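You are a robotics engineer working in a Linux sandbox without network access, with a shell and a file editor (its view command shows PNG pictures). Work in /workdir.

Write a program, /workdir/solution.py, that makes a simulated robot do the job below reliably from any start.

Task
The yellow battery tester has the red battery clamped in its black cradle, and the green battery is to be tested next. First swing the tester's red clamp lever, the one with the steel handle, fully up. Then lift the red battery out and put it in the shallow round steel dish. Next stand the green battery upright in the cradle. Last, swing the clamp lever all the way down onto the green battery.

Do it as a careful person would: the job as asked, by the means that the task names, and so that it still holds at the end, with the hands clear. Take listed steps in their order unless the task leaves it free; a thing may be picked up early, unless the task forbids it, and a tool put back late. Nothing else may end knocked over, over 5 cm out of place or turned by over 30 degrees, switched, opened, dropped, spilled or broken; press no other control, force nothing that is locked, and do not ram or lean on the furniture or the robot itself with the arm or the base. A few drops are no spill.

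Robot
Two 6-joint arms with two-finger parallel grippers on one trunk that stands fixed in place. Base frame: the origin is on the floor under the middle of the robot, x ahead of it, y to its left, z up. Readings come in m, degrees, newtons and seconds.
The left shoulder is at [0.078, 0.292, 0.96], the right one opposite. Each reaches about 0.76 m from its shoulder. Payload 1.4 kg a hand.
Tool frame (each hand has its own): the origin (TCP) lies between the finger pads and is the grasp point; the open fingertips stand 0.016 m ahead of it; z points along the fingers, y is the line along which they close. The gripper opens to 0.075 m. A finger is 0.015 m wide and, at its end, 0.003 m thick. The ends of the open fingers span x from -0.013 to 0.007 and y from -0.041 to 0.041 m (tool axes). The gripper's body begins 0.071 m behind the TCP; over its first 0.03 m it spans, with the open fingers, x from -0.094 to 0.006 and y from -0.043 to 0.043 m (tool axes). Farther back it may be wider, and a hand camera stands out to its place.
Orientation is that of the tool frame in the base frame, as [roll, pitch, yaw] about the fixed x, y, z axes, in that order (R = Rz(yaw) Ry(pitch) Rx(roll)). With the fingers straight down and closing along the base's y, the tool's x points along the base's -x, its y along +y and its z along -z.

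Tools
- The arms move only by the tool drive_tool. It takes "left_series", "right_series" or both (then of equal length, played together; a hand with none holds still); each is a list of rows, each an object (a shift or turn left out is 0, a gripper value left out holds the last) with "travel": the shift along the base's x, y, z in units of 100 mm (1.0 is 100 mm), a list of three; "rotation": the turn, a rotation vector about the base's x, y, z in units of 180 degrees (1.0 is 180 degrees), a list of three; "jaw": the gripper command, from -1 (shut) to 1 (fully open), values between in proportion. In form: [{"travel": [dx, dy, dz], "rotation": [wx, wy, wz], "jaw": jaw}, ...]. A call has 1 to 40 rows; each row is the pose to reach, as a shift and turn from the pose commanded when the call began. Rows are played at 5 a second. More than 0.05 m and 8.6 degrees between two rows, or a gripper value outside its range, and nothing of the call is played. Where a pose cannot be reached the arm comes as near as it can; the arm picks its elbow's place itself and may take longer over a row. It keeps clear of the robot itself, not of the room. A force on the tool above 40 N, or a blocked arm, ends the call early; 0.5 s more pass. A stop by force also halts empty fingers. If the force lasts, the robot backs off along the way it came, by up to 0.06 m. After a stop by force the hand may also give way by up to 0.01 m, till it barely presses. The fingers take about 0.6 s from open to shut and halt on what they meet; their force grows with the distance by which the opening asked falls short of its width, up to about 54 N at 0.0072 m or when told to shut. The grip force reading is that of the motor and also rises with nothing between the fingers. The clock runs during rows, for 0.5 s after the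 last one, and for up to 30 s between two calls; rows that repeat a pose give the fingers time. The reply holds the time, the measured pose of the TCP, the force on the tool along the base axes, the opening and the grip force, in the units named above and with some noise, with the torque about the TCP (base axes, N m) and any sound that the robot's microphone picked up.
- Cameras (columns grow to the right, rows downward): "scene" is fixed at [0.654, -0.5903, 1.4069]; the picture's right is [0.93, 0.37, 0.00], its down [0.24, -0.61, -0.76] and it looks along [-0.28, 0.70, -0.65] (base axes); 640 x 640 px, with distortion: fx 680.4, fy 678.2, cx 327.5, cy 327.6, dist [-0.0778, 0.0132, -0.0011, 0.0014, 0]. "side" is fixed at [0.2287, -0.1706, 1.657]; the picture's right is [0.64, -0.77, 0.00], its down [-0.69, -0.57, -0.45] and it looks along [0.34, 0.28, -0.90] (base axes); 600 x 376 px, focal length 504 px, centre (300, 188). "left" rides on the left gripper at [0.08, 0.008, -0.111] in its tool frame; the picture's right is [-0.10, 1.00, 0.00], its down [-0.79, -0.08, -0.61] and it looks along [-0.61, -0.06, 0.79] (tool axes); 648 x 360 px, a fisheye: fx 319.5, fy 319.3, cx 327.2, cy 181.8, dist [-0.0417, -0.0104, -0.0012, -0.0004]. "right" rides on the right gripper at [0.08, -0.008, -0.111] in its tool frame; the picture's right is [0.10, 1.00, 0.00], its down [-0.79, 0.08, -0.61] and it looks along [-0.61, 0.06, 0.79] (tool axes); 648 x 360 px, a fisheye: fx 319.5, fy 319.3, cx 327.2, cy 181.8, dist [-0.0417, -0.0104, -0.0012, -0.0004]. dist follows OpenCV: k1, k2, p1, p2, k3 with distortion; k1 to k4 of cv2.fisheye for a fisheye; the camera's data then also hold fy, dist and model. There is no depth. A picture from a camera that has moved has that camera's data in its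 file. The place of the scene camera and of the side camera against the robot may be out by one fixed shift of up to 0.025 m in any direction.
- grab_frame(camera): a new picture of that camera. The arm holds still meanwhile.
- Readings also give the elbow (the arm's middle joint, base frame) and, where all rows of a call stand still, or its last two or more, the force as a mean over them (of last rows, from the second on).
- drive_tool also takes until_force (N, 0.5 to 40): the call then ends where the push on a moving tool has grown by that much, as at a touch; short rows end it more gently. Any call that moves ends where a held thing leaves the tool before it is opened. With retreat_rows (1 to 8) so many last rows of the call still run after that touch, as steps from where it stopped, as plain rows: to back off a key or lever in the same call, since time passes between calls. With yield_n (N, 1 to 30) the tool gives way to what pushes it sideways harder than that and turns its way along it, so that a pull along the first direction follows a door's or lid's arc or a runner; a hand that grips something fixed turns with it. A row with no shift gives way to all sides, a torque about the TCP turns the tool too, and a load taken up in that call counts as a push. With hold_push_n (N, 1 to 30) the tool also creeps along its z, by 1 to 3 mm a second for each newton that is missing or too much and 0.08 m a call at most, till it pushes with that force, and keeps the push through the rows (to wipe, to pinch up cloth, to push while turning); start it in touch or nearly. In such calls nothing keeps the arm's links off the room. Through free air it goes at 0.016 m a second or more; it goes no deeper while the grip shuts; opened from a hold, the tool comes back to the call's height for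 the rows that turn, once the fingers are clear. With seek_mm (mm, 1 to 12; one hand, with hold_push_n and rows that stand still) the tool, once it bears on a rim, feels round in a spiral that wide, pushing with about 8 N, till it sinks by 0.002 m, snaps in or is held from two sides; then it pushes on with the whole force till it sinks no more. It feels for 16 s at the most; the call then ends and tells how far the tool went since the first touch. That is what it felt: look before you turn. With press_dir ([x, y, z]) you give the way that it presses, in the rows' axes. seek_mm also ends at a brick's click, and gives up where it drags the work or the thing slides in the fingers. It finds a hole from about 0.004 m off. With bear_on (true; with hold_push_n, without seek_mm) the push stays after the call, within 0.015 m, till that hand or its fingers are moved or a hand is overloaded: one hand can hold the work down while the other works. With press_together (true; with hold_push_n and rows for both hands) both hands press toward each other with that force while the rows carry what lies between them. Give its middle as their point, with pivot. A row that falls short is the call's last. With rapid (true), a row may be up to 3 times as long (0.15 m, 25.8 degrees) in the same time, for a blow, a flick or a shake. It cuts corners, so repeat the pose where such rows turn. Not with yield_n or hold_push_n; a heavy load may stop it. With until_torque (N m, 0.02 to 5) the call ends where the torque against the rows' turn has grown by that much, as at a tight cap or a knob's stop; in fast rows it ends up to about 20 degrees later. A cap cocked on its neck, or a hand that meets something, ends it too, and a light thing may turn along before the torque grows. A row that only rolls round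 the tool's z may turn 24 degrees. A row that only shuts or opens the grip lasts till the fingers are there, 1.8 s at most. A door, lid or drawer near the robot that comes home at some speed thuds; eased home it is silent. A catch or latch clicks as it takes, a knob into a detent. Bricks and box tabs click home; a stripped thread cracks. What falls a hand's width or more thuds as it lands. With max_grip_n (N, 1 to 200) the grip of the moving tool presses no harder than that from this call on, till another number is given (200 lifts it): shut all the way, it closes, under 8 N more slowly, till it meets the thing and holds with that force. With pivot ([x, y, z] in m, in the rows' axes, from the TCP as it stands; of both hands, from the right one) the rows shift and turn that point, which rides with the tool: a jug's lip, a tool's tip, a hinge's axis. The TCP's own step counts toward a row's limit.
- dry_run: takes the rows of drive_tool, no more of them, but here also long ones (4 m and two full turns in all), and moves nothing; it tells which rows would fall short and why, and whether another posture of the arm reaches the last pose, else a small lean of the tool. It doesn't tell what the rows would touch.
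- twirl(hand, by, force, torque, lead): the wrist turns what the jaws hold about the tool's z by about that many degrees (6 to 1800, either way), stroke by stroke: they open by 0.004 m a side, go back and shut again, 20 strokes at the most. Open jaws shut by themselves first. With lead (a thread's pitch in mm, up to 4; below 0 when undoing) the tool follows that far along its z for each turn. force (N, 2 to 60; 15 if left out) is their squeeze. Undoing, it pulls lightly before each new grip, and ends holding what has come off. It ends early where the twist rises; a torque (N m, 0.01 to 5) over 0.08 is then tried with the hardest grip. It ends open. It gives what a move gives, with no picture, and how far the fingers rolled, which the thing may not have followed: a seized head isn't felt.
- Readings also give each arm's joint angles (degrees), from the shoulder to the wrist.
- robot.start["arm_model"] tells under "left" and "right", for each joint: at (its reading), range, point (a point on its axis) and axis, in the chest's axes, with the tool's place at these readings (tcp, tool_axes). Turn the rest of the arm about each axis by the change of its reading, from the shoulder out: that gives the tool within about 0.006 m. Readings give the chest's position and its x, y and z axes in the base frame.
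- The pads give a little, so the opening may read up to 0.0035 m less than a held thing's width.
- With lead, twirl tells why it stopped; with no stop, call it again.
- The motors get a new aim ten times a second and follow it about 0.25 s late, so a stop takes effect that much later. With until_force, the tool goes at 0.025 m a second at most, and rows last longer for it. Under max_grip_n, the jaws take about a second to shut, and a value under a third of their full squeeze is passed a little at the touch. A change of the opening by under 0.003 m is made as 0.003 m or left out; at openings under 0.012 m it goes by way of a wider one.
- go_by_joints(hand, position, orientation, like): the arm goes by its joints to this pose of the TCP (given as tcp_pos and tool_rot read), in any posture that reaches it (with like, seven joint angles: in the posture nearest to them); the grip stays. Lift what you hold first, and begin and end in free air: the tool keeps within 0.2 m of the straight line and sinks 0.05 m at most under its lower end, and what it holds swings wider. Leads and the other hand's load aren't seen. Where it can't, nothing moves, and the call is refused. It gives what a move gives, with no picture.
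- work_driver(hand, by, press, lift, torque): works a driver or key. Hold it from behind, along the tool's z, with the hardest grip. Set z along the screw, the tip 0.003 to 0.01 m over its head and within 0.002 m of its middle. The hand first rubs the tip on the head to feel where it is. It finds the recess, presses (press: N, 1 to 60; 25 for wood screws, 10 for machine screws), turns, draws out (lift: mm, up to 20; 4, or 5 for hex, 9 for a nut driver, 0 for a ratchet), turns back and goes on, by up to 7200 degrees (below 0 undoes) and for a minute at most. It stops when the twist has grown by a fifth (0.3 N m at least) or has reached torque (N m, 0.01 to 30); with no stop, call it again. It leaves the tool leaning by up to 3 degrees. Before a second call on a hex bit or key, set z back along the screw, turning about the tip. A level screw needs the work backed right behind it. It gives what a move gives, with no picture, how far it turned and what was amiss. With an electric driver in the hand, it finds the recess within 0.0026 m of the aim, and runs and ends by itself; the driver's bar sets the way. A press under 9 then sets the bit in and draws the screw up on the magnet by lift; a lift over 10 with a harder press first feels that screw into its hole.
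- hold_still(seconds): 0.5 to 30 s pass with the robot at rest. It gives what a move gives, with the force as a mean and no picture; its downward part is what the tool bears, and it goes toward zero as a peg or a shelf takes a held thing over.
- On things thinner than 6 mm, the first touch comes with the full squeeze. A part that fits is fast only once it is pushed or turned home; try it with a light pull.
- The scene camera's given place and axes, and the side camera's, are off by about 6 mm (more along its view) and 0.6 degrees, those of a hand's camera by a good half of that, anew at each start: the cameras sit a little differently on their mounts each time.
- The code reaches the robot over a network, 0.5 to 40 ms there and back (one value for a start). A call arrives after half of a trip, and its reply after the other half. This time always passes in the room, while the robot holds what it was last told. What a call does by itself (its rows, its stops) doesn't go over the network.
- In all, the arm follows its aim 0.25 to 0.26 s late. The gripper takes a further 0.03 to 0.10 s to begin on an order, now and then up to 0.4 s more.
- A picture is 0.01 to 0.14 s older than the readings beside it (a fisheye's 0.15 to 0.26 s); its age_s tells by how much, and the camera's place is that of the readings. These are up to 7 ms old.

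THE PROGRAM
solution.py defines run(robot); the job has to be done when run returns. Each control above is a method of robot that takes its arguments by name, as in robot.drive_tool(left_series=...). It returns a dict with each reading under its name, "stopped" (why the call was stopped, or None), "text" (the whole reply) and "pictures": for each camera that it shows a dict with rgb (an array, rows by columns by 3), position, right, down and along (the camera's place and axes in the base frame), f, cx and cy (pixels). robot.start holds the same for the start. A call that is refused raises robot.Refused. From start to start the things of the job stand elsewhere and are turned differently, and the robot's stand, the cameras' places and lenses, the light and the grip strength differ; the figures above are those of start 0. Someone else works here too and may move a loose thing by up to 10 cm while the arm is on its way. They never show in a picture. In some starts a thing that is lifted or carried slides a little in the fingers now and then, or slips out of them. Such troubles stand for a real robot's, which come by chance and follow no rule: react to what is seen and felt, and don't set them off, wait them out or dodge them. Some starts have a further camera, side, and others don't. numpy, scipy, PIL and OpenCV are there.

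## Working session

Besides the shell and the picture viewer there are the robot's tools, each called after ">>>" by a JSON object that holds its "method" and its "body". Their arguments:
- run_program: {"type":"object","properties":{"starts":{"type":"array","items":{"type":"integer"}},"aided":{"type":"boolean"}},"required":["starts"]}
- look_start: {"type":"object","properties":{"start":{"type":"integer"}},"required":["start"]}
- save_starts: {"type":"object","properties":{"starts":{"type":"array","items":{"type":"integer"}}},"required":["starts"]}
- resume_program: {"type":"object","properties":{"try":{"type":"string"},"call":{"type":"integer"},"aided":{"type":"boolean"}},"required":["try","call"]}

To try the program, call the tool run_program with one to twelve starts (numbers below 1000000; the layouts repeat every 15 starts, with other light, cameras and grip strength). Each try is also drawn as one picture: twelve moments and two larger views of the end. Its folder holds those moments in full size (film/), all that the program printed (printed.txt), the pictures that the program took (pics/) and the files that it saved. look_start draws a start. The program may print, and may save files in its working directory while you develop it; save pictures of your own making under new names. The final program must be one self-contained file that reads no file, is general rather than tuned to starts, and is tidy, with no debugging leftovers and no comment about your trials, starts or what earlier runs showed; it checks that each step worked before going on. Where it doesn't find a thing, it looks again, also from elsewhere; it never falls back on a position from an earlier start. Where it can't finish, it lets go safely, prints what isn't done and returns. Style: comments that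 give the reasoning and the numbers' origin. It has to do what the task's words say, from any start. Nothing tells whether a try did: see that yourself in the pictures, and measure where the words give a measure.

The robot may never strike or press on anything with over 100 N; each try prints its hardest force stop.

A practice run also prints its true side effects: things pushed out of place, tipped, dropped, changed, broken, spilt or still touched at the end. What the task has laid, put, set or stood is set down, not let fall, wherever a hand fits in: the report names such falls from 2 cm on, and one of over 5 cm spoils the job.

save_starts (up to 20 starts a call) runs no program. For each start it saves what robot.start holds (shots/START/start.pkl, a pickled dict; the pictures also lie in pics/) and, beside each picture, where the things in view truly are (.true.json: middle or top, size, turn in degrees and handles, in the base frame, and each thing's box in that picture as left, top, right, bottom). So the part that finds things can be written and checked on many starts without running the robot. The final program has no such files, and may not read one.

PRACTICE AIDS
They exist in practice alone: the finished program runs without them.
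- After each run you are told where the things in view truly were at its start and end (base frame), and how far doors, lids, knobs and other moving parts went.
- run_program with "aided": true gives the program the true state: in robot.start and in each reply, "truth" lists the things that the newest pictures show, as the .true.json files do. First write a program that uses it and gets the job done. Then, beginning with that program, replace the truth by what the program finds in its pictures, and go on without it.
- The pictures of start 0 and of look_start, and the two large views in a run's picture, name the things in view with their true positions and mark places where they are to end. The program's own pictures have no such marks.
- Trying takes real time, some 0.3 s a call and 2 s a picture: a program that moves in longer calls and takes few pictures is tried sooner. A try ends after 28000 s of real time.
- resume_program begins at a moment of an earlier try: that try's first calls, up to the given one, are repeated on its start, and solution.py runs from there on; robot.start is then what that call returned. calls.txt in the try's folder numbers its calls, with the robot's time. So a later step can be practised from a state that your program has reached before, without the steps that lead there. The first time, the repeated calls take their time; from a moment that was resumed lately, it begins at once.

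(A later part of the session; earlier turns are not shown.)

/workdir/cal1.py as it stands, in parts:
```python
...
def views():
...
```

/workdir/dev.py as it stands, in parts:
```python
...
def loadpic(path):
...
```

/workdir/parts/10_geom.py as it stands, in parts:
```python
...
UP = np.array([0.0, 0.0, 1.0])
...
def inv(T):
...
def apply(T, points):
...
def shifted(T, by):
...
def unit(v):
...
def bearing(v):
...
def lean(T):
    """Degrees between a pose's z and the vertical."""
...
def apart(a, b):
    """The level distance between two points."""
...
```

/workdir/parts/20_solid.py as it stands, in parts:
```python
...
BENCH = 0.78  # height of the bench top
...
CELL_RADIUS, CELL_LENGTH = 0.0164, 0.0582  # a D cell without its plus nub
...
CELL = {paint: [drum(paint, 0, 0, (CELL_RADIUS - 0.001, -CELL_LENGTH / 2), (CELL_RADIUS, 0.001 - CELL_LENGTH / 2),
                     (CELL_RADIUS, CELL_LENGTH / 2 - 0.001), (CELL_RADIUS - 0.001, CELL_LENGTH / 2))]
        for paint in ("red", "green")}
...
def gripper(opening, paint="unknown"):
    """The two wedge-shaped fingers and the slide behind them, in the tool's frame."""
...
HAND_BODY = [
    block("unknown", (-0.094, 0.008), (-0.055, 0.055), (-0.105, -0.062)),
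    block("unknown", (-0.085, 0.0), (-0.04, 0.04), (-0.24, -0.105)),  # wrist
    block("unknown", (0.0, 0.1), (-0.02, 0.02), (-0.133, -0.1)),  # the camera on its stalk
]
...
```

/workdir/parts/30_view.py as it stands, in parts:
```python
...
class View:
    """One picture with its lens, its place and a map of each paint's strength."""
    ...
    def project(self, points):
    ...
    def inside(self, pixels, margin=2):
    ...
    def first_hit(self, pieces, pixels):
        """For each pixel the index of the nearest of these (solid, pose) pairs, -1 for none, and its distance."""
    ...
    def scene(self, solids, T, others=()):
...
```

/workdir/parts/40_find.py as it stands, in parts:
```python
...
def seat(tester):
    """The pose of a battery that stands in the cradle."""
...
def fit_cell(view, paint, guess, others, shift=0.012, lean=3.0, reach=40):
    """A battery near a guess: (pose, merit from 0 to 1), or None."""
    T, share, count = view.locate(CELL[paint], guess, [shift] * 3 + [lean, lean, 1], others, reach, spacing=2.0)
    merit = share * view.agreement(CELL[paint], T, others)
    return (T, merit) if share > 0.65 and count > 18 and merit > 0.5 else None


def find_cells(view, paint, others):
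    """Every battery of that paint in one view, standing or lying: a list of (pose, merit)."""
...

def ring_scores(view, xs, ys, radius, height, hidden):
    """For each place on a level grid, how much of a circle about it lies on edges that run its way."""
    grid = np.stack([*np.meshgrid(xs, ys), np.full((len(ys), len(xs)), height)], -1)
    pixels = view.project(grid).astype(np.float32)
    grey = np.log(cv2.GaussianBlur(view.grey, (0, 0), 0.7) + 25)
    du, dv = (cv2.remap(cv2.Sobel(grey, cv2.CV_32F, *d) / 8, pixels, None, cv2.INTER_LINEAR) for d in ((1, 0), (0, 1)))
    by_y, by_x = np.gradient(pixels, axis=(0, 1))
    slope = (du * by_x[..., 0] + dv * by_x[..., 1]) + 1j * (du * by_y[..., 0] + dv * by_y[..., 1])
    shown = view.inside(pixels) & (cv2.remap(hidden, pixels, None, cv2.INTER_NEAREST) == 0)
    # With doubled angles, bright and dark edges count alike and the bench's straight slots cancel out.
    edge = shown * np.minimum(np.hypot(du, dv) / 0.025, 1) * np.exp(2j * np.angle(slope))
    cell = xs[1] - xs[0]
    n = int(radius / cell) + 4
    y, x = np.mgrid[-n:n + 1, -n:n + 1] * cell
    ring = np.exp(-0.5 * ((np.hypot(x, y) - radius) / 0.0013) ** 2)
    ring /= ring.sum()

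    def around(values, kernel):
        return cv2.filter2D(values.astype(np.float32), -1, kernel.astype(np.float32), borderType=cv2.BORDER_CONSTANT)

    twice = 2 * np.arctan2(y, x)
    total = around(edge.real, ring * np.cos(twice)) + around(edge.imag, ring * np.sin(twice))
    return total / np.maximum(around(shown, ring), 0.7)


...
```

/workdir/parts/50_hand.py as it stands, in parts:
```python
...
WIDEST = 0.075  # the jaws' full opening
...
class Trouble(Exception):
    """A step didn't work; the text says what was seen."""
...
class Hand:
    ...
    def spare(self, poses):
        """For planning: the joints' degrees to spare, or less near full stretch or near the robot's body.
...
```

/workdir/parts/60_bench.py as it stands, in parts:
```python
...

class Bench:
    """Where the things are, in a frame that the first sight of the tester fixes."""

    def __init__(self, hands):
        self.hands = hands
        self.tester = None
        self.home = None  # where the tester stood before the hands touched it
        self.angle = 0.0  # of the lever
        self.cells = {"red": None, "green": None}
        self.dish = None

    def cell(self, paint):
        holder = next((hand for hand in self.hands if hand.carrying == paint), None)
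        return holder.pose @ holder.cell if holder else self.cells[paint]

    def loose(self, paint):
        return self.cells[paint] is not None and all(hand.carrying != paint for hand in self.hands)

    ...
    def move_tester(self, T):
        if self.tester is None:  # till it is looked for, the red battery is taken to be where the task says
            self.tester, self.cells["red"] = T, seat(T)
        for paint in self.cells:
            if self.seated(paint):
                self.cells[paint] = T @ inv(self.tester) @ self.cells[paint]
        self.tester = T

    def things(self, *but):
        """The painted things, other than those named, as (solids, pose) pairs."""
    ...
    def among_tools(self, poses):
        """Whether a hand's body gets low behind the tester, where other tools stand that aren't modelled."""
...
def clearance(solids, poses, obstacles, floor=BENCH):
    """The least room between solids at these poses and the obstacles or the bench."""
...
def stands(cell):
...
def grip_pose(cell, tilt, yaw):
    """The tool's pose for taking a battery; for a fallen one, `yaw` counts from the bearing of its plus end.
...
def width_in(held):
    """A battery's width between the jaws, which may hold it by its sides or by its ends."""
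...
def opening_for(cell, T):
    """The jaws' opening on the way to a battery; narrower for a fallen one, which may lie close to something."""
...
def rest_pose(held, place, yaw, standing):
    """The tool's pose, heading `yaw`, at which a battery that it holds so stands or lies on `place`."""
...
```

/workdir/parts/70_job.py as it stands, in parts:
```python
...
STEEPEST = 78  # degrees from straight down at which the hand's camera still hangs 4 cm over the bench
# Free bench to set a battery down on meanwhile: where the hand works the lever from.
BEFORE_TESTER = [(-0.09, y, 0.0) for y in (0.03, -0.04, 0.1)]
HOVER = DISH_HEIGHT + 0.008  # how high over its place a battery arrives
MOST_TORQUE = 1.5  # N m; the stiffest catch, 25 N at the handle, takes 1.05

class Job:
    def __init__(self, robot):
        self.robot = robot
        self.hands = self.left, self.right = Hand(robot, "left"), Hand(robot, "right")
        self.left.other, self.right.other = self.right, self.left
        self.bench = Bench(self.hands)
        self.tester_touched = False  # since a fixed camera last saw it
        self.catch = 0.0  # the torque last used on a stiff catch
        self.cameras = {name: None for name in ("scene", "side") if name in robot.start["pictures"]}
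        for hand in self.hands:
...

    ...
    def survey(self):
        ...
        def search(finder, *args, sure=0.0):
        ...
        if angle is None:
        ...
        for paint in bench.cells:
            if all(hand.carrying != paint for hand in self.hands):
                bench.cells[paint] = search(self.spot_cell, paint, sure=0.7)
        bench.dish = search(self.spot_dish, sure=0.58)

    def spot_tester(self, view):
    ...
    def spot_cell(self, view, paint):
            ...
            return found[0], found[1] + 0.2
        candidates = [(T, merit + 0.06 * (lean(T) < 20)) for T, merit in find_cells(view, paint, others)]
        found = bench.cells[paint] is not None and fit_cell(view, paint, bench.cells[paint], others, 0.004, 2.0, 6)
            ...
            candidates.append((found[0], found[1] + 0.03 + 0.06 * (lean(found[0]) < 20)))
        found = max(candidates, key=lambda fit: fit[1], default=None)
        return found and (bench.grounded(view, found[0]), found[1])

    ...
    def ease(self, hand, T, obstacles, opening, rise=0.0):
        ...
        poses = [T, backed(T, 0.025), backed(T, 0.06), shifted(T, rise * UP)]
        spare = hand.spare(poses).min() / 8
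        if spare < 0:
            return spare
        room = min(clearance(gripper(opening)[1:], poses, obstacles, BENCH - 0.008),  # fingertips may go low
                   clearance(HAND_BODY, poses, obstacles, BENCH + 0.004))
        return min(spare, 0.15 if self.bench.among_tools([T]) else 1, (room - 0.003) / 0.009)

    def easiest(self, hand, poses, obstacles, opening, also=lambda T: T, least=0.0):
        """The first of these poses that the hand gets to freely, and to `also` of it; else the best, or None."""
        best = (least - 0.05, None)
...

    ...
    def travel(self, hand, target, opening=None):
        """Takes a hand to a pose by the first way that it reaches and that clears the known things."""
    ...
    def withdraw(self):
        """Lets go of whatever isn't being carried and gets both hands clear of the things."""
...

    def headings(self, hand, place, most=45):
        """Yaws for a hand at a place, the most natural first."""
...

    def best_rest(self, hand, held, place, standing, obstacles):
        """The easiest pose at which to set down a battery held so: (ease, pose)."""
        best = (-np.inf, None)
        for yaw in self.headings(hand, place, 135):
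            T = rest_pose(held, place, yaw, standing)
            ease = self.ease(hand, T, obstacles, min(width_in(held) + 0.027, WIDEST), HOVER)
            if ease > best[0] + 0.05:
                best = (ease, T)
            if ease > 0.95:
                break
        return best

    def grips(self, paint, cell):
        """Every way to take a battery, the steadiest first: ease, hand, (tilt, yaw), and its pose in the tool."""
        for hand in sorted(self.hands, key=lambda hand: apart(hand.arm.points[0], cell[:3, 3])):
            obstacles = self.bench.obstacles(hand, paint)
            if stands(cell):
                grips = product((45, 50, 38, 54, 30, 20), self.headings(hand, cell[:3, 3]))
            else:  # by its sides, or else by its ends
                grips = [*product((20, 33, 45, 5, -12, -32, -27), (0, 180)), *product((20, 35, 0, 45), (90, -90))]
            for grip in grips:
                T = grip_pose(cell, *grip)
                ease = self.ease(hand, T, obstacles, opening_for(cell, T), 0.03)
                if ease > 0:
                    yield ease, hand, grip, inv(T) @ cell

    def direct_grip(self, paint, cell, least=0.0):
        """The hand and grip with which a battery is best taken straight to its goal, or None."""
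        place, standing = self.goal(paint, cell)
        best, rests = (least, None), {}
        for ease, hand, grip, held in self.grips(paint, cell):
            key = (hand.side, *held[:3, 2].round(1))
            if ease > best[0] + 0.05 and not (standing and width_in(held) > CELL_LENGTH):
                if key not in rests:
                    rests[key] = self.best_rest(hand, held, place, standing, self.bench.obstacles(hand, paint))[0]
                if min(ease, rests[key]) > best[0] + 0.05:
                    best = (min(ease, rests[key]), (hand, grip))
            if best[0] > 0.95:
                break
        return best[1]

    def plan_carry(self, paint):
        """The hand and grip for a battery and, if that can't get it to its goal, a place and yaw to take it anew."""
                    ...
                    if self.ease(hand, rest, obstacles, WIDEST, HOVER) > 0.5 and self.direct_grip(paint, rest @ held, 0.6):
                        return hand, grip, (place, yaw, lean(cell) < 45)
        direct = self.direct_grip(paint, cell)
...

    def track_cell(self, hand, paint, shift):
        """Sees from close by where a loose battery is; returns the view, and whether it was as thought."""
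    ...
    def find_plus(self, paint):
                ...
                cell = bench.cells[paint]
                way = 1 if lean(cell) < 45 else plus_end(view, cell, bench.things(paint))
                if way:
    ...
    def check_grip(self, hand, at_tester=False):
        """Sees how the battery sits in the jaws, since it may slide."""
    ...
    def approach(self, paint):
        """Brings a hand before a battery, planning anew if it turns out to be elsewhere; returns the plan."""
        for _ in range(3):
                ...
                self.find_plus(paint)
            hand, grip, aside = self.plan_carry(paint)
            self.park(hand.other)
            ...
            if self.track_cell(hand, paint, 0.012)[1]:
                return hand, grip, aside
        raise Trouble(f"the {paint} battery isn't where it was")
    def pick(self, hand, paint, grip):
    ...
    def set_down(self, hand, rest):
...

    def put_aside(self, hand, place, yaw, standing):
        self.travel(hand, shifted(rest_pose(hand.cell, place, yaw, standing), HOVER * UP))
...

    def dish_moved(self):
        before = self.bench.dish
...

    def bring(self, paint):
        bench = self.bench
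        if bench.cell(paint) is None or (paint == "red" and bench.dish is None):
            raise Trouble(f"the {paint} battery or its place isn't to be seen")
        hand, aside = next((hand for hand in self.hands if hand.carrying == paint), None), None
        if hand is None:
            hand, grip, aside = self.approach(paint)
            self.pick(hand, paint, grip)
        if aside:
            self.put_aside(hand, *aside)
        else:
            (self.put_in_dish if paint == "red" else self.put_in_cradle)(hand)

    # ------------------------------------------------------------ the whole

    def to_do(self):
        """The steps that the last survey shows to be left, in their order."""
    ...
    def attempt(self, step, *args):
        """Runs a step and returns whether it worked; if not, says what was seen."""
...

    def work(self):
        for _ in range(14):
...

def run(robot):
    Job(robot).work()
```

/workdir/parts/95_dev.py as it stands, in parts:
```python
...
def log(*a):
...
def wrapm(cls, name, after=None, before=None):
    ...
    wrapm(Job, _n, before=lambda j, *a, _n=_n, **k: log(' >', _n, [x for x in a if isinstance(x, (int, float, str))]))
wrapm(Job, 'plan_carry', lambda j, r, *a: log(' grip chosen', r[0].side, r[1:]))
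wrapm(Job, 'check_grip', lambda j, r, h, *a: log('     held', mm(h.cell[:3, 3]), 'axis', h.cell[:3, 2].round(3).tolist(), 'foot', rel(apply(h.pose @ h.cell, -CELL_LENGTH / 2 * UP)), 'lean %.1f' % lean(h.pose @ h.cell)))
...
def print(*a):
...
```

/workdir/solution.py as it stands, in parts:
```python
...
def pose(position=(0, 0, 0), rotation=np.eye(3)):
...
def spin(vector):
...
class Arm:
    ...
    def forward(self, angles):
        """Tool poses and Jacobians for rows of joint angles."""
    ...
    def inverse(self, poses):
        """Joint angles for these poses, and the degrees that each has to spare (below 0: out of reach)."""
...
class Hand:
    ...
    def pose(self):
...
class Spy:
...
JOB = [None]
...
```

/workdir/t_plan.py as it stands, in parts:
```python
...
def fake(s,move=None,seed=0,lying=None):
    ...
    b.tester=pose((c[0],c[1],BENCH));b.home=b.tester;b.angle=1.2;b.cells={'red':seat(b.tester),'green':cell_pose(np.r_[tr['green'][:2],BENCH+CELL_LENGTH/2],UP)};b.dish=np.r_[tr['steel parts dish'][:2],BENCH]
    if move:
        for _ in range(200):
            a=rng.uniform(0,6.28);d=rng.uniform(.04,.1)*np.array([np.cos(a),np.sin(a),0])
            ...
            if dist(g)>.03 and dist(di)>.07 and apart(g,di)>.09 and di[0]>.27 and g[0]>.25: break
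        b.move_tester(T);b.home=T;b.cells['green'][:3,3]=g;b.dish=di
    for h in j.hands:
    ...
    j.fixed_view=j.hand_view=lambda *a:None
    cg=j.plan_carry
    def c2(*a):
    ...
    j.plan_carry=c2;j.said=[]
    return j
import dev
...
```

View /workdir/v/a.png

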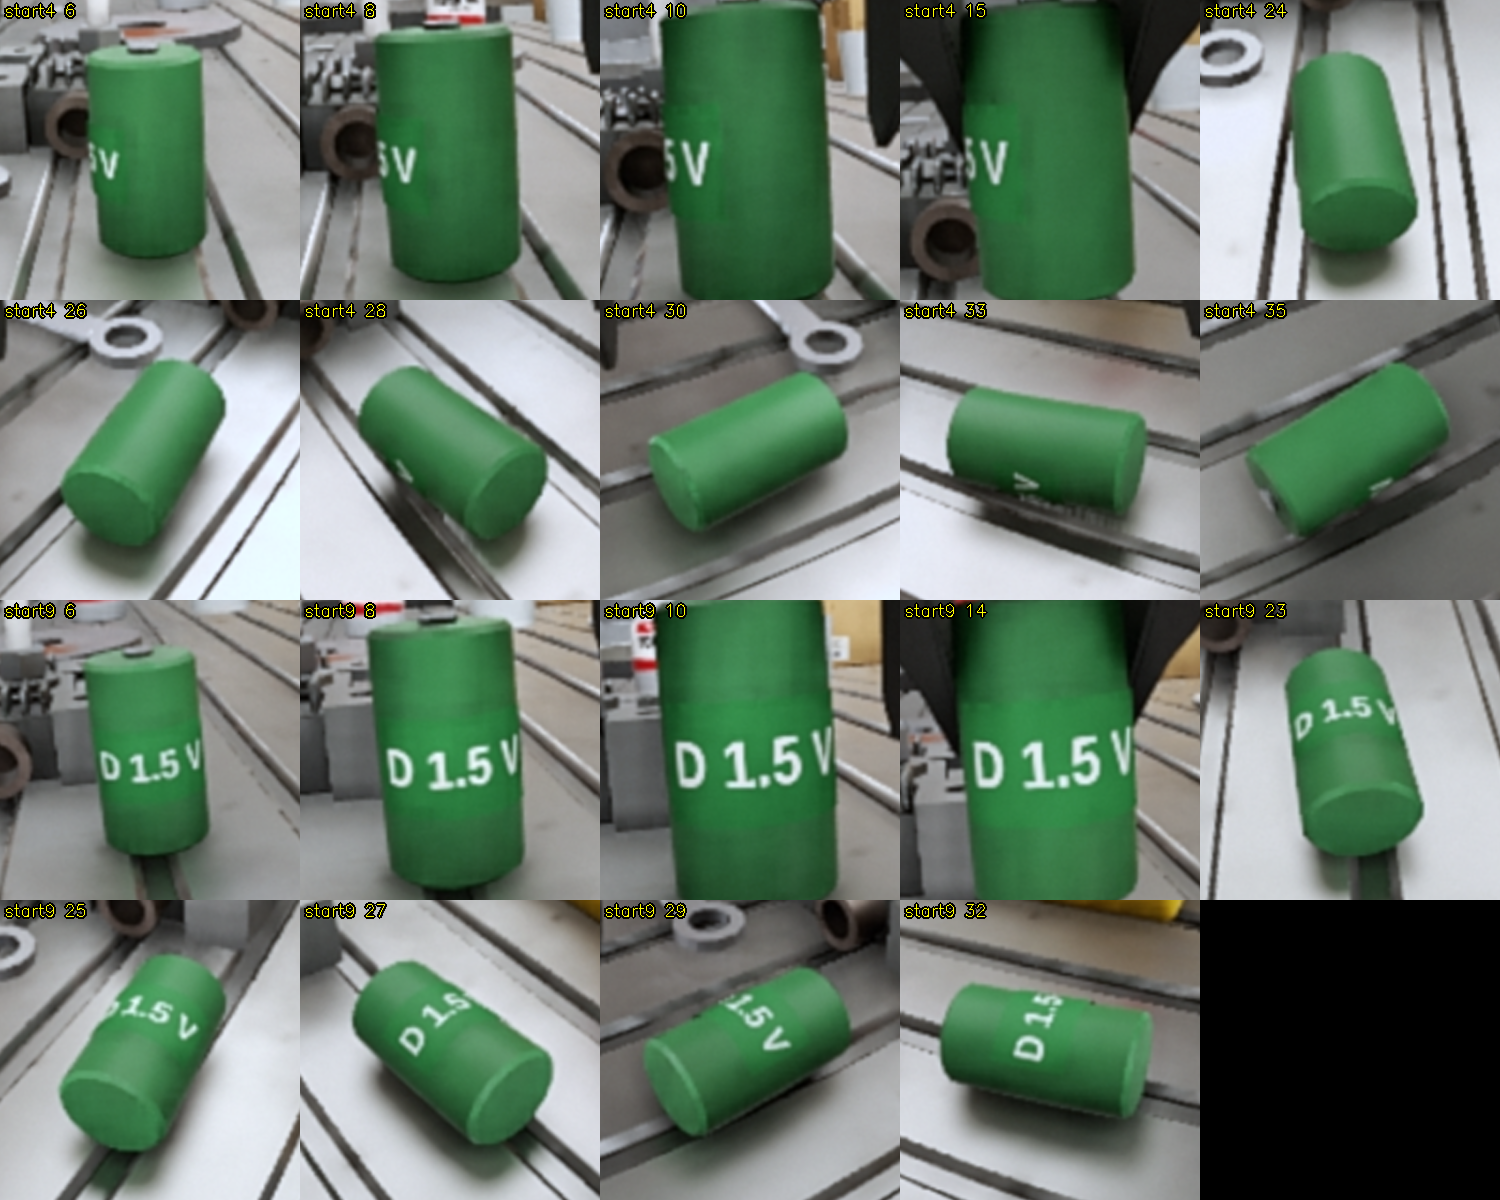

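```bash
cd /workdir; python - <<'P'
p='parts/40_find.py';s=open(p).read()
s=s.replace('''def ring_scores(''','''def plus_end(view, paint, cell, others):
    """+1 if a battery's z points to its plus end, -1 if to the other, 0 if this view doesn't tell.

    The plus end's steel nub takes up a third of the middle 18 mm; the minus end is painted all over.
    """
    facing = cell[:3, 2] @ unit(view.T[:3, 3] - cell[:3, 3])
    end = int(np.sign(facing))
    x, y = np.mgrid[-0.012:0.0121:0.001, -0.012:0.0121:0.001].reshape(2, -1)
    points = np.c_[x, y, np.full(len(x), end * CELL_LENGTH / 2)][np.hypot(x, y) < 0.0125]
    pixels, middle = view.project(apply(cell, points)), np.hypot(*points[:, :2].T) < 0.009
    if abs(facing) < 0.45 or not view.inside(pixels).all():
        return 0
    if view.first_hit(view.scene(CELL[paint], cell, others), pixels[middle])[0].any():
        return 0
    strength = map_coordinates(view.strength[paint], pixels.T[::-1], order=1)
    usual = np.median(strength[~middle])
    bare = np.mean(strength[middle] < 0.55 * usual)
    return 0 if usual < 0.8 else end if 0.12 < bare < 0.6 else -end if bare < 0.03 else 0


def ring_scores(''')
open(p,'w').write(s)
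p='parts/70_job.py';s=open(p).read()
s=s.replace("plus_end(view, cell, bench.things(paint))","plus_end(view, paint, cell, bench.things(paint))")
open(p,'w').write(s)
P
python - <<'P'
from dev import *
import dev
def dbg(view,paint,cell):
    facing = cell[:3, 2] @ unit(view.T[:3, 3] - cell[:3, 3]);end=int(np.sign(facing))
    x, y = np.mgrid[-0.012:0.0121:0.001, -0.012:0.0121:0.001].reshape(2, -1)
    points = np.c_[x, y, np.full(len(x), end * CELL_LENGTH / 2)][np.hypot(x, y) < 0.0125]
    pixels, middle = view.project(apply(cell, points)), np.hypot(*points[:, :2].T) < 0.009
    strength = map_coordinates(view.strength[paint], pixels.T[::-1], order=1)
    usual = np.median(strength[~middle]);bare = np.mean(strength[middle] < 0.55 * usual)
    return '%.2f %.2f %.2f'%(facing,usual,bare)
for r in ('024_start4','024_start9'):
    V=pickle.load(open(f'runs/{r}/views.pkl','rb'))
    es=[v for v in V if v[3]=='green' and v[1]=='left']
    fs=sorted(glob.glob(f'runs/{r}/pics/0*_left.png'))[1:]
    ns=sorted({v[0] for v in V if v[1]=='left'})
    for n,f in zip(ns,fs):
        e=[v for v in es if v[0]==n][0]
        v=View(loadpic(f[:-4]),'left');v.T=e[2]
        print(r,n,plus_end(v,'green',e[4],[]),dbg(v,'green',e[4]),e[4][:3,2].round(2))
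# upright batteries seen from the start pictures (plus end up)
for s in range(20):
    st=pickle.load(open(f'shots/{s}/start.pkl','rb'))
    out=[]
    for c,p in st['pictures'].items():
        v=View(p,c)
        for T,m in find_cells(v,'green',[]):
            out.append('%s %d (%s)'%(c,plus_end(v,'green',T,[]),dbg(v,'green',T)))
    print(s,*out)
P
```

```text
024_start4 6 0 0.32 0.94 0.16 [-0.01 -0.    1.  ]
024_start4 8 0 0.24 0.75 0.09 [-0.01  0.01  1.  ]
024_start4 10 0 0.13 1.29 0.00 [ 0. -0.  1.]
024_start4 15 0 0.13 1.60 0.00 [ 0.01 -0.    1.  ]
024_start4 24 1 -0.70 2.34 0.00 [0.99 0.14 0.  ]
024_start4 26 1 -0.66 2.25 0.00 [ 0.99  0.15 -0.  ]
024_start4 28 1 -0.63 2.21 0.00 [ 0.99  0.12 -0.03]
024_start4 30 0 -0.42 1.99 0.00 [ 0.99  0.15 -0.01]
024_start4 33 0 -0.33 1.83 0.00 [ 0.99  0.13 -0.01]
024_start4 35 0 0.30 1.30 0.24 [ 0.99  0.13 -0.01]
024_start9 6 0 0.31 0.91 0.16 [-0.01  0.    1.  ]
024_start9 8 0 0.27 0.95 0.00 [-0.  0.  1.]
024_start9 10 0 0.14 1.42 0.00 [ 0.02 -0.01  1.  ]
024_start9 14 0 0.13 1.93 0.00 [ 0.03 -0.01  1.  ]
024_start9 23 1 -0.67 2.24 0.00 [0.99 0.1  0.02]
024_start9 25 1 -0.67 2.27 0.00 [ 0.99  0.11 -0.02]
024_start9 27 1 -0.59 2.10 0.00 [ 1.    0.08 -0.03]
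024_start9 29 0 -0.43 2.00 0.00 [ 0.99  0.1  -0.02]
024_start9 32 0 -0.30 1.64 0.00 [ 1.    0.09 -0.02]
0 left 1 (-0.74 1.99 0.00) side 1 (0.86 1.55 0.27)
1 scene 1 (0.55 1.66 0.27) left 1 (0.94 1.35 0.30) side 1 (0.94 1.63 0.31)
2 scene 1 (0.69 1.51 0.26) left 1 (-0.72 1.91 0.00) side 1 (1.00 1.51 0.29)
3 scene 1 (0.76 1.27 0.27) left 1 (-0.73 2.02 0.00) side 1 (0.94 1.46 0.27)
4 scene 1 (0.54 1.47 0.22) left 1 (0.84 0.99 0.33) side 1 (0.94 1.54 0.26)
5 scene 1 (0.86 1.53 0.27) right 1 (-0.76 2.33 0.00) left 1 (0.78 1.17 0.43) side 1 (0.93 1.71 0.29)
6 scene 1 (0.61 1.53 0.25) left 1 (0.89 0.98 0.31) side 1 (0.97 1.69 0.30)
7 scene 1 (0.61 1.74 0.22) left 1 (0.77 1.22 0.36) side 1 (1.00 1.67 0.27)
8 right 1 (-0.68 2.14 0.00) left 1 (0.85 0.91 0.28) side 1 (0.92 1.71 0.28)
9 scene 1 (0.58 1.65 0.26) left 1 (-0.67 2.16 0.00) side 1 (0.95 1.49 0.20)
10 scene 1 (0.57 1.56 0.24) left 1 (0.79 1.06 0.33) side 1 (0.89 1.55 0.23)
11 scene 1 (0.48 1.47 0.22) right 1 (0.64 1.00 0.44) left 1 (0.75 0.99 0.34) side 1 (0.96 1.47 0.26)
12 scene 1 (0.82 1.63 0.26) left 1 (0.76 1.16 0.33) side 1 (1.00 1.70 0.25)
13 scene 1 (0.62 1.43 0.23) left 1 (0.64 0.93 0.32) side 1 (0.92 1.51 0.27)
14 scene 1 (0.67 1.77 0.22) left 1 (0.63 0.98 0.32) side 1 (0.95 1.61 0.29)
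15 side 1 (0.97 1.59 0.28)
16 scene 1 (0.65 1.72 0.18) left 1 (0.88 1.16 0.24) side 1 (0.96 1.63 0.12)
17 scene 1 (0.57 1.50 0.24) left 1 (-0.72 2.06 0.00) side 1 (1.00 1.54 0.31)
18 scene 1 (0.64 1.77 0.20) right 1 (0.58 1.22 0.29) left 1 (0.70 1.17 0.21) side 1 (0.91 1.63 0.25)
19 scene 1 (0.66 1.62 0.28) left 1 (0.83 1.03 0.28) side 1 (0.81 1.59 0.24)
```

```bash
cd /workdir; python - <<'P'
def sub(p,a,b,n=1):
    s=open(p).read(); assert s.count(a)>=1,(p,a); open(p,'w').write(s.replace(a,b))
def cut(p,a,z,new):
    s=open(p).read(); i=s.index(a); j=s.index(z,i) if z else len(s); open(p,'w').write(s[:i]+new+s[j:])
F='parts/40_find.py';J='parts/70_job.py';B='parts/60_bench.py'
sub(F,'''    """A battery near a guess: (pose, merit from 0 to 1), or None."""
''','''    """A battery near a guess: (pose, merit up to about 1), or None.

    From a slant a standing battery has the outline of a fallen one, so a nub on top adds to its merit.
    """
''')
sub(F,'''    return (T, merit) if share > 0.65 and count > 18 and merit > 0.5 else None
''','''    if share > 0.65 and count > 18 and merit > 0.5:
        return T, merit + (0.03 + 0.12 * plus_end(view, paint, T, others) if T[2, 2] > 0.9 else 0)
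    return None
''')
cut(J,"        candidates = [(T, merit + 0.06","        found = max(candidates",'''        candidates = find_cells(view, paint, others)
        found = bench.cells[paint] is not None and fit_cell(view, paint, bench.cells[paint], others, 0.004, 2.0, 6)
        if found:
            candidates.append((found[0], found[1] + 0.03))
''')
cut(J,"        spare = hand.spare(poses).min() / 8","    def easiest",'''        spare = hand.spare(poses).min() / 8
        if spare < 0:
            return -1.0
        room = min(clearance(gripper(opening)[1:], poses, obstacles, BENCH - 0.008),  # fingertips may go low
                   clearance(HAND_BODY, poses, obstacles, BENCH + 0.004))
        return min(spare, 0.15 if self.bench.among_tools([T]) else 1,
                   np.interp(room, (0, 0.004, 0.012), (0, 0.1, 1), left=-1))

''')
sub(J,'''# Free bench to set a battery down on meanwhile: where the hand works the lever from.
BEFORE_TESTER = [(-0.09, y, 0.0) for y in (0.03, -0.04, 0.1)]
''','')
sub(B,'''class Bench:
''','''# Free bench to set a battery down on meanwhile: where the hands work the lever from.
BEFORE_TESTER = [(x, y, 0.0) for x in (-0.09, -0.15) for y in (0.03, 0.11, -0.05)]


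class Bench:
''')
sub(B,'''        self.dish = None

    def cell(''','''        self.dish = None
        self.spots = []  # BEFORE_TESTER in the bench's frame

    def holder(self, paint):
        return next((hand for hand in self.hands if hand.carrying == paint), None)

    def cell(''')
sub(B,"holder = next((hand for hand in self.hands if hand.carrying == paint), None)\n        return holder.pose","holder = self.holder(paint)\n        return holder.pose")
sub(B,"self.cells[paint] is not None and all(hand.carrying != paint for hand in self.hands)","self.cells[paint] is not None and not self.holder(paint)")
sub(B,'self.tester, self.cells["red"] = T, seat(T)','self.tester, self.cells["red"], self.spots = T, seat(T), apply(T, BEFORE_TESTER)')
sub(J,"if all(hand.carrying != paint for hand in self.hands):","if not bench.holder(paint):")
cut(J,"    def best_rest(","    def track_cell(",'''    def best_rest(self, hand, held, place, standing, obstacles):
        """The easiest pose at which to set down a battery held so: (ease, pose)."""
        best = (-1.0, None)
        if standing and width_in(held) > CELL_LENGTH:  # held by its ends, it can't be stood on one
            return best
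        for yaw in self.headings(hand, place, 135):
            T = rest_pose(held, place, yaw, standing)
            ease = self.ease(hand, T, obstacles, min(width_in(held) + 0.027, WIDEST), HOVER)
            if ease > best[0] + 0.05:
                best = (ease, T)
            if ease > 0.95:
                break
        return best

    def grips(self, paint, cell):
        """Every way to take a battery, the steadiest first: ease, hand, (tilt, yaw), and its pose in the tool."""
        for hand in sorted(self.hands, key=lambda hand: apart(hand.arm.points[0], cell[:3, 3])):
            obstacles = self.bench.obstacles(hand, paint)
            if stands(cell):
                grips = product((45, 50, 38, 54, 30, 20), self.headings(hand, cell[:3, 3]))
            else:  # by its sides, or else by its ends
                grips = [*product((20, 33, 45, 5, -12, -32, -27, -20), (0, 180)), *product((20, 35, 0, 45), (90, -90))]
            for grip in grips:
                T = grip_pose(cell, *grip)
                ease = self.ease(hand, T, obstacles, opening_for(cell, T), 0.03)
                if ease > 0:
                    yield ease, hand, grip, inv(T) @ cell

    def direct_grip(self, paint, cell):
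        """How a battery is best taken straight to its goal: (ease, hand, grip)."""
        place, standing = self.goal(paint, cell)
        best, rests = (-1.0, None, None), {}
        for ease, hand, grip, held in self.grips(paint, cell):
            if ease > best[0] + 0.05:
                key = (hand.side, *held[:3, 2].round(1))
                if key not in rests:
                    rests[key] = self.best_rest(hand, held, place, standing, self.bench.obstacles(hand, paint))[0]
                if min(ease, rests[key]) > best[0] + 0.05:
                    best = (min(ease, rests[key]), hand, grip)
            if best[0] > 0.95:
                break
        return best

    def best_aside(self, hand, paint, held, standing, onward):
        """Where a battery held so is best set down to be taken anew: (ease of what follows, place, yaw).

        onward: the eases worked out so far, by the battery's place and direction.
        """
        obstacles, best = self.bench.obstacles(hand, paint), (-2.0, None, None)
        for place in self.bench.spots:
            if np.linalg.norm(obstacles - place, axis=1).min() < 0.05:
                continue
            for yaw in self.headings(hand, place, 120, 30):
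                rest = rest_pose(held, place, yaw, standing)
                ease = self.ease(hand, rest, obstacles, WIDEST, HOVER)
                if ease > max(best[0], 0.2):
                    key = (*place, *(3 * (rest @ held)[:3, 2]).round())
                    if key not in onward:  # at worst, a plus end that points more ahead is a step forward
                        onward[key] = max(self.direct_grip(paint, rest @ held)[0], 0.1 * key[3] - 0.5)
                    best = max(best, (min(ease, onward[key]), place, yaw), key=lambda option: option[0])
                if best[0] > 0.6:
                    return best
        return best

    def choose_grip(self, paint):
        """The hand and grip for a battery: straight to its goal if that is easy, or else to a better place."""
        cell = self.bench.cells[paint]
        best, kinds, onward = self.direct_grip(paint, cell), set(), {}
        if best[0] < 0.2:
            for ease, hand, grip, held in sorted(self.grips(paint, cell), key=lambda way: -round(way[0], 1)):
                if ease > best[0] + 0.1 and best[0] < 0.6 and (hand, grip[1]) not in kinds:
                    kinds.add((hand, grip[1]))
                    ease = min(ease, self.best_aside(hand, paint, held, lean(cell) < 45, onward)[0])
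                    best = max(best, (ease, hand, grip), key=lambda option: option[0])
        if best[1] is None:
            raise Trouble(f"no hand can get at the {paint} battery")
        return best[1:]

''')
cut(J,"    def headings(","    def best_rest(",'''    def headings(self, hand, place, most=45, step=15):
        """Yaws for a hand at a place, the most natural first."""
        natural = bearing(place - hand.arm.points[0])
        return [natural + side * turned for turned in range(0, most + 1, step) for side in (1, -1)][1:]

''')
sub(J,'''planning anew if it turns out to be elsewhere; returns the plan."""''','''planning anew if it turns out to be elsewhere; returns hand and grip."""''')
sub(J,"hand, grip, aside = self.plan_carry(paint)","hand, grip = self.choose_grip(paint)")
sub(J,"return hand, grip, aside","return hand, grip")
cut(J,"    def put_aside(","    def dish_moved(",'''    def put_aside(self, hand):
        standing = lean(self.bench.cell(hand.carrying)) < 45
        _, place, yaw = self.best_aside(hand, hand.carrying, hand.cell, standing, {})
        if place is None:
            raise Trouble(f"the {hand.side} hand finds no place to set the {hand.carrying} battery down")
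        self.travel(hand, shifted(rest_pose(hand.cell, place, yaw, standing), HOVER * UP))
        self.check_grip(hand)
        self.set_down(hand, rest_pose(hand.cell, place, yaw, standing))

    def goal_rest(self, hand):
        """The pose at which the hand has its battery at its goal, or None if it can't get there."""
        goal = self.goal(hand.carrying, self.bench.cell(hand.carrying))
        return self.best_rest(hand, hand.cell, *goal, self.bench.obstacles(hand))[1]

    def plan_rest(self, hand):
        rest = self.goal_rest(hand)
        if rest is None:
            raise Trouble(f"the {hand.side} hand can't reach the {hand.carrying} battery's place")
        return rest

''')
cut(J,"    def bring(","    # ------------------------------------------------------------ the whole",'''    def bring(self, paint):
        bench, hand = self.bench, self.bench.holder(paint)
        if bench.cell(paint) is None or (paint == "red" and bench.dish is None):
            raise Trouble(f"the {paint} battery or its place isn't to be seen")
        if hand is None:
            hand, grip = self.approach(paint)
            self.pick(hand, paint, grip)
            self.tries_in_hand = 0
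        self.tries_in_hand += 1
        if self.tries_in_hand % 3 == 0 or self.goal_rest(hand) is None:  # a new grip, or the other hand, may do
            self.put_aside(hand)
        else:
            (self.put_in_dish if paint == "red" else self.put_in_cradle)(hand)

''')
sub(J,'''        self.cameras = {name''','''        self.tries_in_hand = 0  # at placing a battery, since it was picked up
        self.cameras = {name''')
cut(J,"    def work(","def run(",'''    def give_up(self):
        """Sets down what is still held, if need be right where the hand is, and gets clear."""
        for hand in self.hands:
            if hand.carrying and not self.attempt(self.put_aside, hand) and hand.carrying:
                height = self.bench.cell(hand.carrying)[2, 3] - BENCH - CELL_RADIUS
                self.attempt(self.lower, hand, shifted(hand.pose, -height * UP), 0.01)
                self.attempt(hand.release)
        self.withdraw()

    def work(self):
        """Each round gets the hands clear, looks at what is left to do, and does the first of it."""
        left = ["find the things on the bench"]
        for rounds in range(ROUNDS + 1):
            self.withdraw()
            if self.attempt(self.survey):
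                steps = self.to_do()
                left = [name for name, _ in steps]
                if not steps:
                    print("Done: the red battery is in the dish, and the green one is clamped in the cradle.")
                    return
                if rounds < ROUNDS:
                    print("Step:", left[0])
                    self.attempt(steps[0][1])
        self.give_up()
        print("Not done:", "; ".join(left))


''')
sub(J,"MOST_TORQUE = 1.5","ROUNDS = 20  # the job takes six or seven; the rest are for what goes wrong\nMOST_TORQUE = 1.5")
D='parts/95_dev.py'
sub(D,"wrapm(Job, 'plan_carry', lambda j, r, *a: log(' grip chosen', r[0].side, r[1:]))","wrapm(Job, 'choose_grip', lambda j, r, *a: log(' grip chosen', r[0].side, r[1:], 'cpu %.0f' % time.process_time()))")
T='t_plan.py'
cut(T,"    cg=j.plan_carry","    return j",'''    cg=j.choose_grip;pa=j.put_aside
    def c2(*a):
        r=cg(*a);j.said.append('%s%d/%d'%(r[0].side[0],*r[1]));return r
    def a2(h):
        p=h.carrying;pa(h);j.said[-1]+='*(%.2f,%.2f,%d)'%(*(b.cells[p]-b.tester)[:2,3],bearing(b.cells[p][:3,2]))
    j.choose_grip=c2;j.put_aside=a2;j.said=[]
''')
sub(T,"b.move_tester(T);b.home=T;","b.move_tester(T);b.home=T;")
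sub(T,"    if move:\n","    b.spots=apply(b.tester,BEFORE_TESTER)\n    if move:\n")
P
(timeout 560 python t_lie.py green 3 0 1 2 3 4 5 6 7 > o1.txt 2>&1 &  timeout 560 python t_lie.py green 3 8 9 10 11 12 13 14 > o2.txt 2>&1; wait); cat o1.txt o2.txt
```

```text
0 0 T [0.6  0.07] at [-0.021  0.065  0.016] -27 l20/0*(-0.09,0.11,75) l-27/0 ms 1   57s
0 1 T [0.6  0.07] at [-0.021  0.077  0.016] -170 l45/180*(-0.09,0.03,-143) l-32/0 ms 1   19s
0 2 T [0.6  0.07] at [0.008 0.075 0.016] -65 l45/0*(-0.15,0.03,63) l-32/0 ms 1   88s
1 0 T [0.5  0.14] at [-0.088  0.138  0.016] 10 l45/0*(-0.09,0.11,52) l-27/0 ms 1   49s
1 1 T [0.5  0.14] at [-0.112  0.091  0.016] -115 l-32/0 ms 1   3s
1 2 T [0.5  0.14] at [-0.154  0.145  0.016] -58 l-32/0 ms 1   3s
2 0 T [ 0.55 -0.04] at [0.023 0.154 0.016] -179 l45/180*(-0.09,0.03,-157) l-32/0 ms 1   22s
2 1 T [ 0.55 -0.04] at [-0.048  0.139  0.016] -24 l45/0*(-0.09,0.11,60) l-32/0 ms 1   48s
2 2 T [ 0.55 -0.04] at [0.029 0.114 0.016] -52 l45/0*(-0.09,0.11,60) l-32/0 ms 1   36s
3 0 T [0.55 0.01] at [-0.023  0.095  0.016] -23 l45/0*(-0.09,0.11,65) l-27/0 ms 1   46s
3 1 T [0.55 0.01] at [-0.077  0.032  0.016] -156 l-32/0 ms 1   3s
3 2 T [0.55 0.01] at [-0.012  0.081  0.016] -122 l20/90*(-0.09,0.03,-152) l-27/0 ms 1   21s
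4 0 T [0.5  0.15] at [0.003 0.134 0.016] -21 l45/0*(-0.09,0.11,54) l-27/0 ms 1   39s
4 1 T [0.5  0.15] at [-0.045  0.108  0.016] -179 l45/180 ms 1   3s
4 2 T [0.5  0.15] at [0.018 0.067 0.016] 152 l45/180 ms 1   2s
5 0 T [0.55 0.1 ] at [-0.168  0.055  0.016] -116 l-32/0 ms -0   4s
5 1 T [0.55 0.1 ] at [-0.071  0.039  0.016] 96 l-32/0 ms -0   3s
5 2 T [0.55 0.1 ] at [-0.059  0.055  0.016] -73 l33/0*(-0.09,0.03,67) l-32/0 ms -0   32s
6 0 T [0.45 0.12] at [-0.123 -0.053  0.016] -178 l0/90*(-0.09,0.03,-116) l-32/0 ms 1   12s
6 1 T [0.45 0.12] at [-0.098 -0.025  0.016] 53 l33/180 ms 1   3s
6 2 T [0.45 0.12] at [-0.077  0.005  0.016] 35 l20/0*(-0.09,0.03,63) l-32/0 ms 1   30s
8 0 T [0.5  0.09] at [-0.045  0.074  0.016] 121 r35/-90*(-0.09,-0.05,164) r-27/0 ms 1   21s
8 1 T [0.5  0.09] at [0.013 0.05  0.016] 4 l35/-90*(-0.09,0.03,63) l-32/0 ms 1   12s
8 2 T [0.5  0.09] at [-0.092  0.083  0.016] 136 r45/-90*(-0.09,-0.05,164) r-27/0 ms 1   21s
9 0 T [0.55 0.16] at [0.003 0.082 0.016] -5 l45/0*(-0.09,0.03,74) l-27/0 ms 2   30s
9 1 T [0.55 0.16] at [0.049 0.097 0.016] -35 l45/0*(-0.09,0.03,74) l-27/0 ms 2   31s
9 2 T [0.55 0.16] at [0.037 0.102 0.016] -87 l45/90*(-0.09,0.03,-105) l-27/0 ms 2   13s
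10 0 T [0.5  0.18] at [0.041 0.094 0.016] -147 l45/180 ms 2   9s
10 1 T [0.5  0.18] at [-0.011  0.092  0.016] -70 l45/0*(-0.09,0.03,45) l-27/0 ms 2   19s
10 2 T [0.5  0.18] at [-0.056  0.016  0.016] 68 l45/-90*(-0.09,0.03,75) l-27/0 ms 2   10s
11 0 T [0.5  0.06] at [0.024 0.083 0.016] -166 l33/180 ms 1   2s
11 1 T [0.5  0.06] at [-0.065  0.09   0.016] -56 l45/0*(-0.09,0.03,59) l-27/0 ms 1   30s
11 2 T [0.5  0.06] at [-0.059  0.047  0.016] 2 l0/90*(-0.09,0.03,-120) l-27/0 ms 1   12s
12 0 T [0.5 0.1] at [-0.027  0.093  0.016] -64 l45/0*(-0.09,0.11,44) l-27/0 ms 1   41s
12 1 T [0.5 0.1] at [-0.051  0.124  0.016] 128 l33/180 ms 1   3s
12 2 T [0.5 0.1] at [-0.032  0.169  0.016] -75 l-27/0 ms 1   4s
13 0 T [0.6  0.11] at [-0.008  0.079  0.016] 165 l45/180*(-0.09,0.03,-139) l-32/0 ms 1   18s
13 1 T [0.6  0.11] at [-0.032  0.194  0.016] -158 l45/180*(-0.09,0.03,-139) l-32/0 ms 1   18s
13 2 T [0.6  0.11] at [-0.052  0.054  0.016] 41 l45/-90*(-0.09,0.03,100) l-32/0 ms 1   16s
14 0 T [0.6  0.06] at [-0.044  0.052  0.016] -162 l45/90*(-0.09,0.03,-144) l-32/0 ms 1   17s
14 1 T [0.6  0.06] at [-0.05   0.067  0.016] -123 l45/90*(-0.09,0.03,-144) l-32/0 ms 1   18s
14 2 T [0.6  0.06] at [0.001 0.162 0.016] 98 l45/-90*(-0.09,0.03,95) r45/-90*(-0.09,-0.05,154) l45/180*(-0.09,0.03,-144) l-32/0 ms 1   35s
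```

```bash
cd /workdir; python - <<'P'
def sub(p,a,b,n=1):
    s=open(p).read(); assert s.count(a)>=1,(p,a); open(p,'w').write(s.replace(a,b))
J='parts/70_job.py'
sub(J,'''    def best_aside(self, hand, paint, held, standing, onward):
        """Where a battery held so is best set down to be taken anew: (ease of what follows, place, yaw).

        onward: the eases worked out so far, by the battery's place and direction.
        """
        obstacles, best = self.bench.obstacles(hand, paint), (-2.0, None, None)
''','''    def best_aside(self, hand, paint, held, standing):
        """Where a battery held so is best set down to be taken anew: (ease of what follows, place, yaw)."""
        obstacles, onward, best = self.bench.obstacles(hand, paint), self.onward, (-2.0, None, None)
''')
sub(J,"best, kinds, onward = self.direct_grip(paint, cell), set(), {}","best, kinds = self.direct_grip(paint, cell), set()")
sub(J,"lean(cell) < 45, onward)[0]","lean(cell) < 45)[0]")
sub(J,"hand.cell, standing, {})","hand.cell, standing)")
sub(J,"        self.cameras = {name","        self.onward = {}  # the ease of going on from a battery set aside, by its place and direction\n        self.cameras = {name")
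sub(J,"        bench.dish = search(self.spot_dish, sure=0.58)\n","        bench.dish, self.onward = search(self.spot_dish, sure=0.58), {}\n")
P
cat > exp/e6.py <<'P'
# lets one battery go during its first carry, to practise the recovery
_ga = Spy.__getattr__
ST = {'done': False}
def ga(s, n):
    f = _ga(s, n)
    if n != 'drive_tool': return f
    def g(**k):
        j = JOB[0]
        if 'rng' not in ST:
            ST['rng'] = np.random.default_rng(int(1e4 * abs(s.start['left_tcp_pos'][0])) + int(s.start['pictures']['scene']['f'] * 10)); ST['paint'] = PAINT
        for h in j.hands:
            rows = k.get(h.side + '_series')
            if rows and h.carrying == ST['paint'] and not ST['done'] and ST.get('armed') and len(rows) > 6:
                ST['done'] = True; i = int(ST['rng'].uniform(0.1, 0.7) * len(rows))
                rows = [dict(r) for r in rows[:i + 1]]; rows += [dict(rows[-1], jaw=0.2)] * 3 + [dict(rows[-1], jaw=-1)] * 4
                k[h.side + '_series'] = rows; log('DROP')
                o = f(**k); h.reply = h.other.reply = o; h.command = h.arm.inverse([pose(h.arm.forward(np.array([ST['cmd']]))[0][0][:3, 3] + np.array(rows[-1]['travel']) / 10, spin(np.pi * np.array(rows[-1]['rotation'])) @ h.arm.forward(np.array([ST['cmd']]))[0][0][:3, :3])])[0][0]
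                return o
        return f(**k)
    return g
Spy.__getattr__ = ga
def arm(j, h, *a): ST['armed'] = bool(h.carrying); ST['cmd'] = h.command
wrapm(Job, 'travel', lambda *a: ST.update(armed=False), arm)
PAINT = 'green'
P
cat parts/[0-9]*.py exp/e6.py > solution.py; python -c "import solution"
```

```text
(no output)
```

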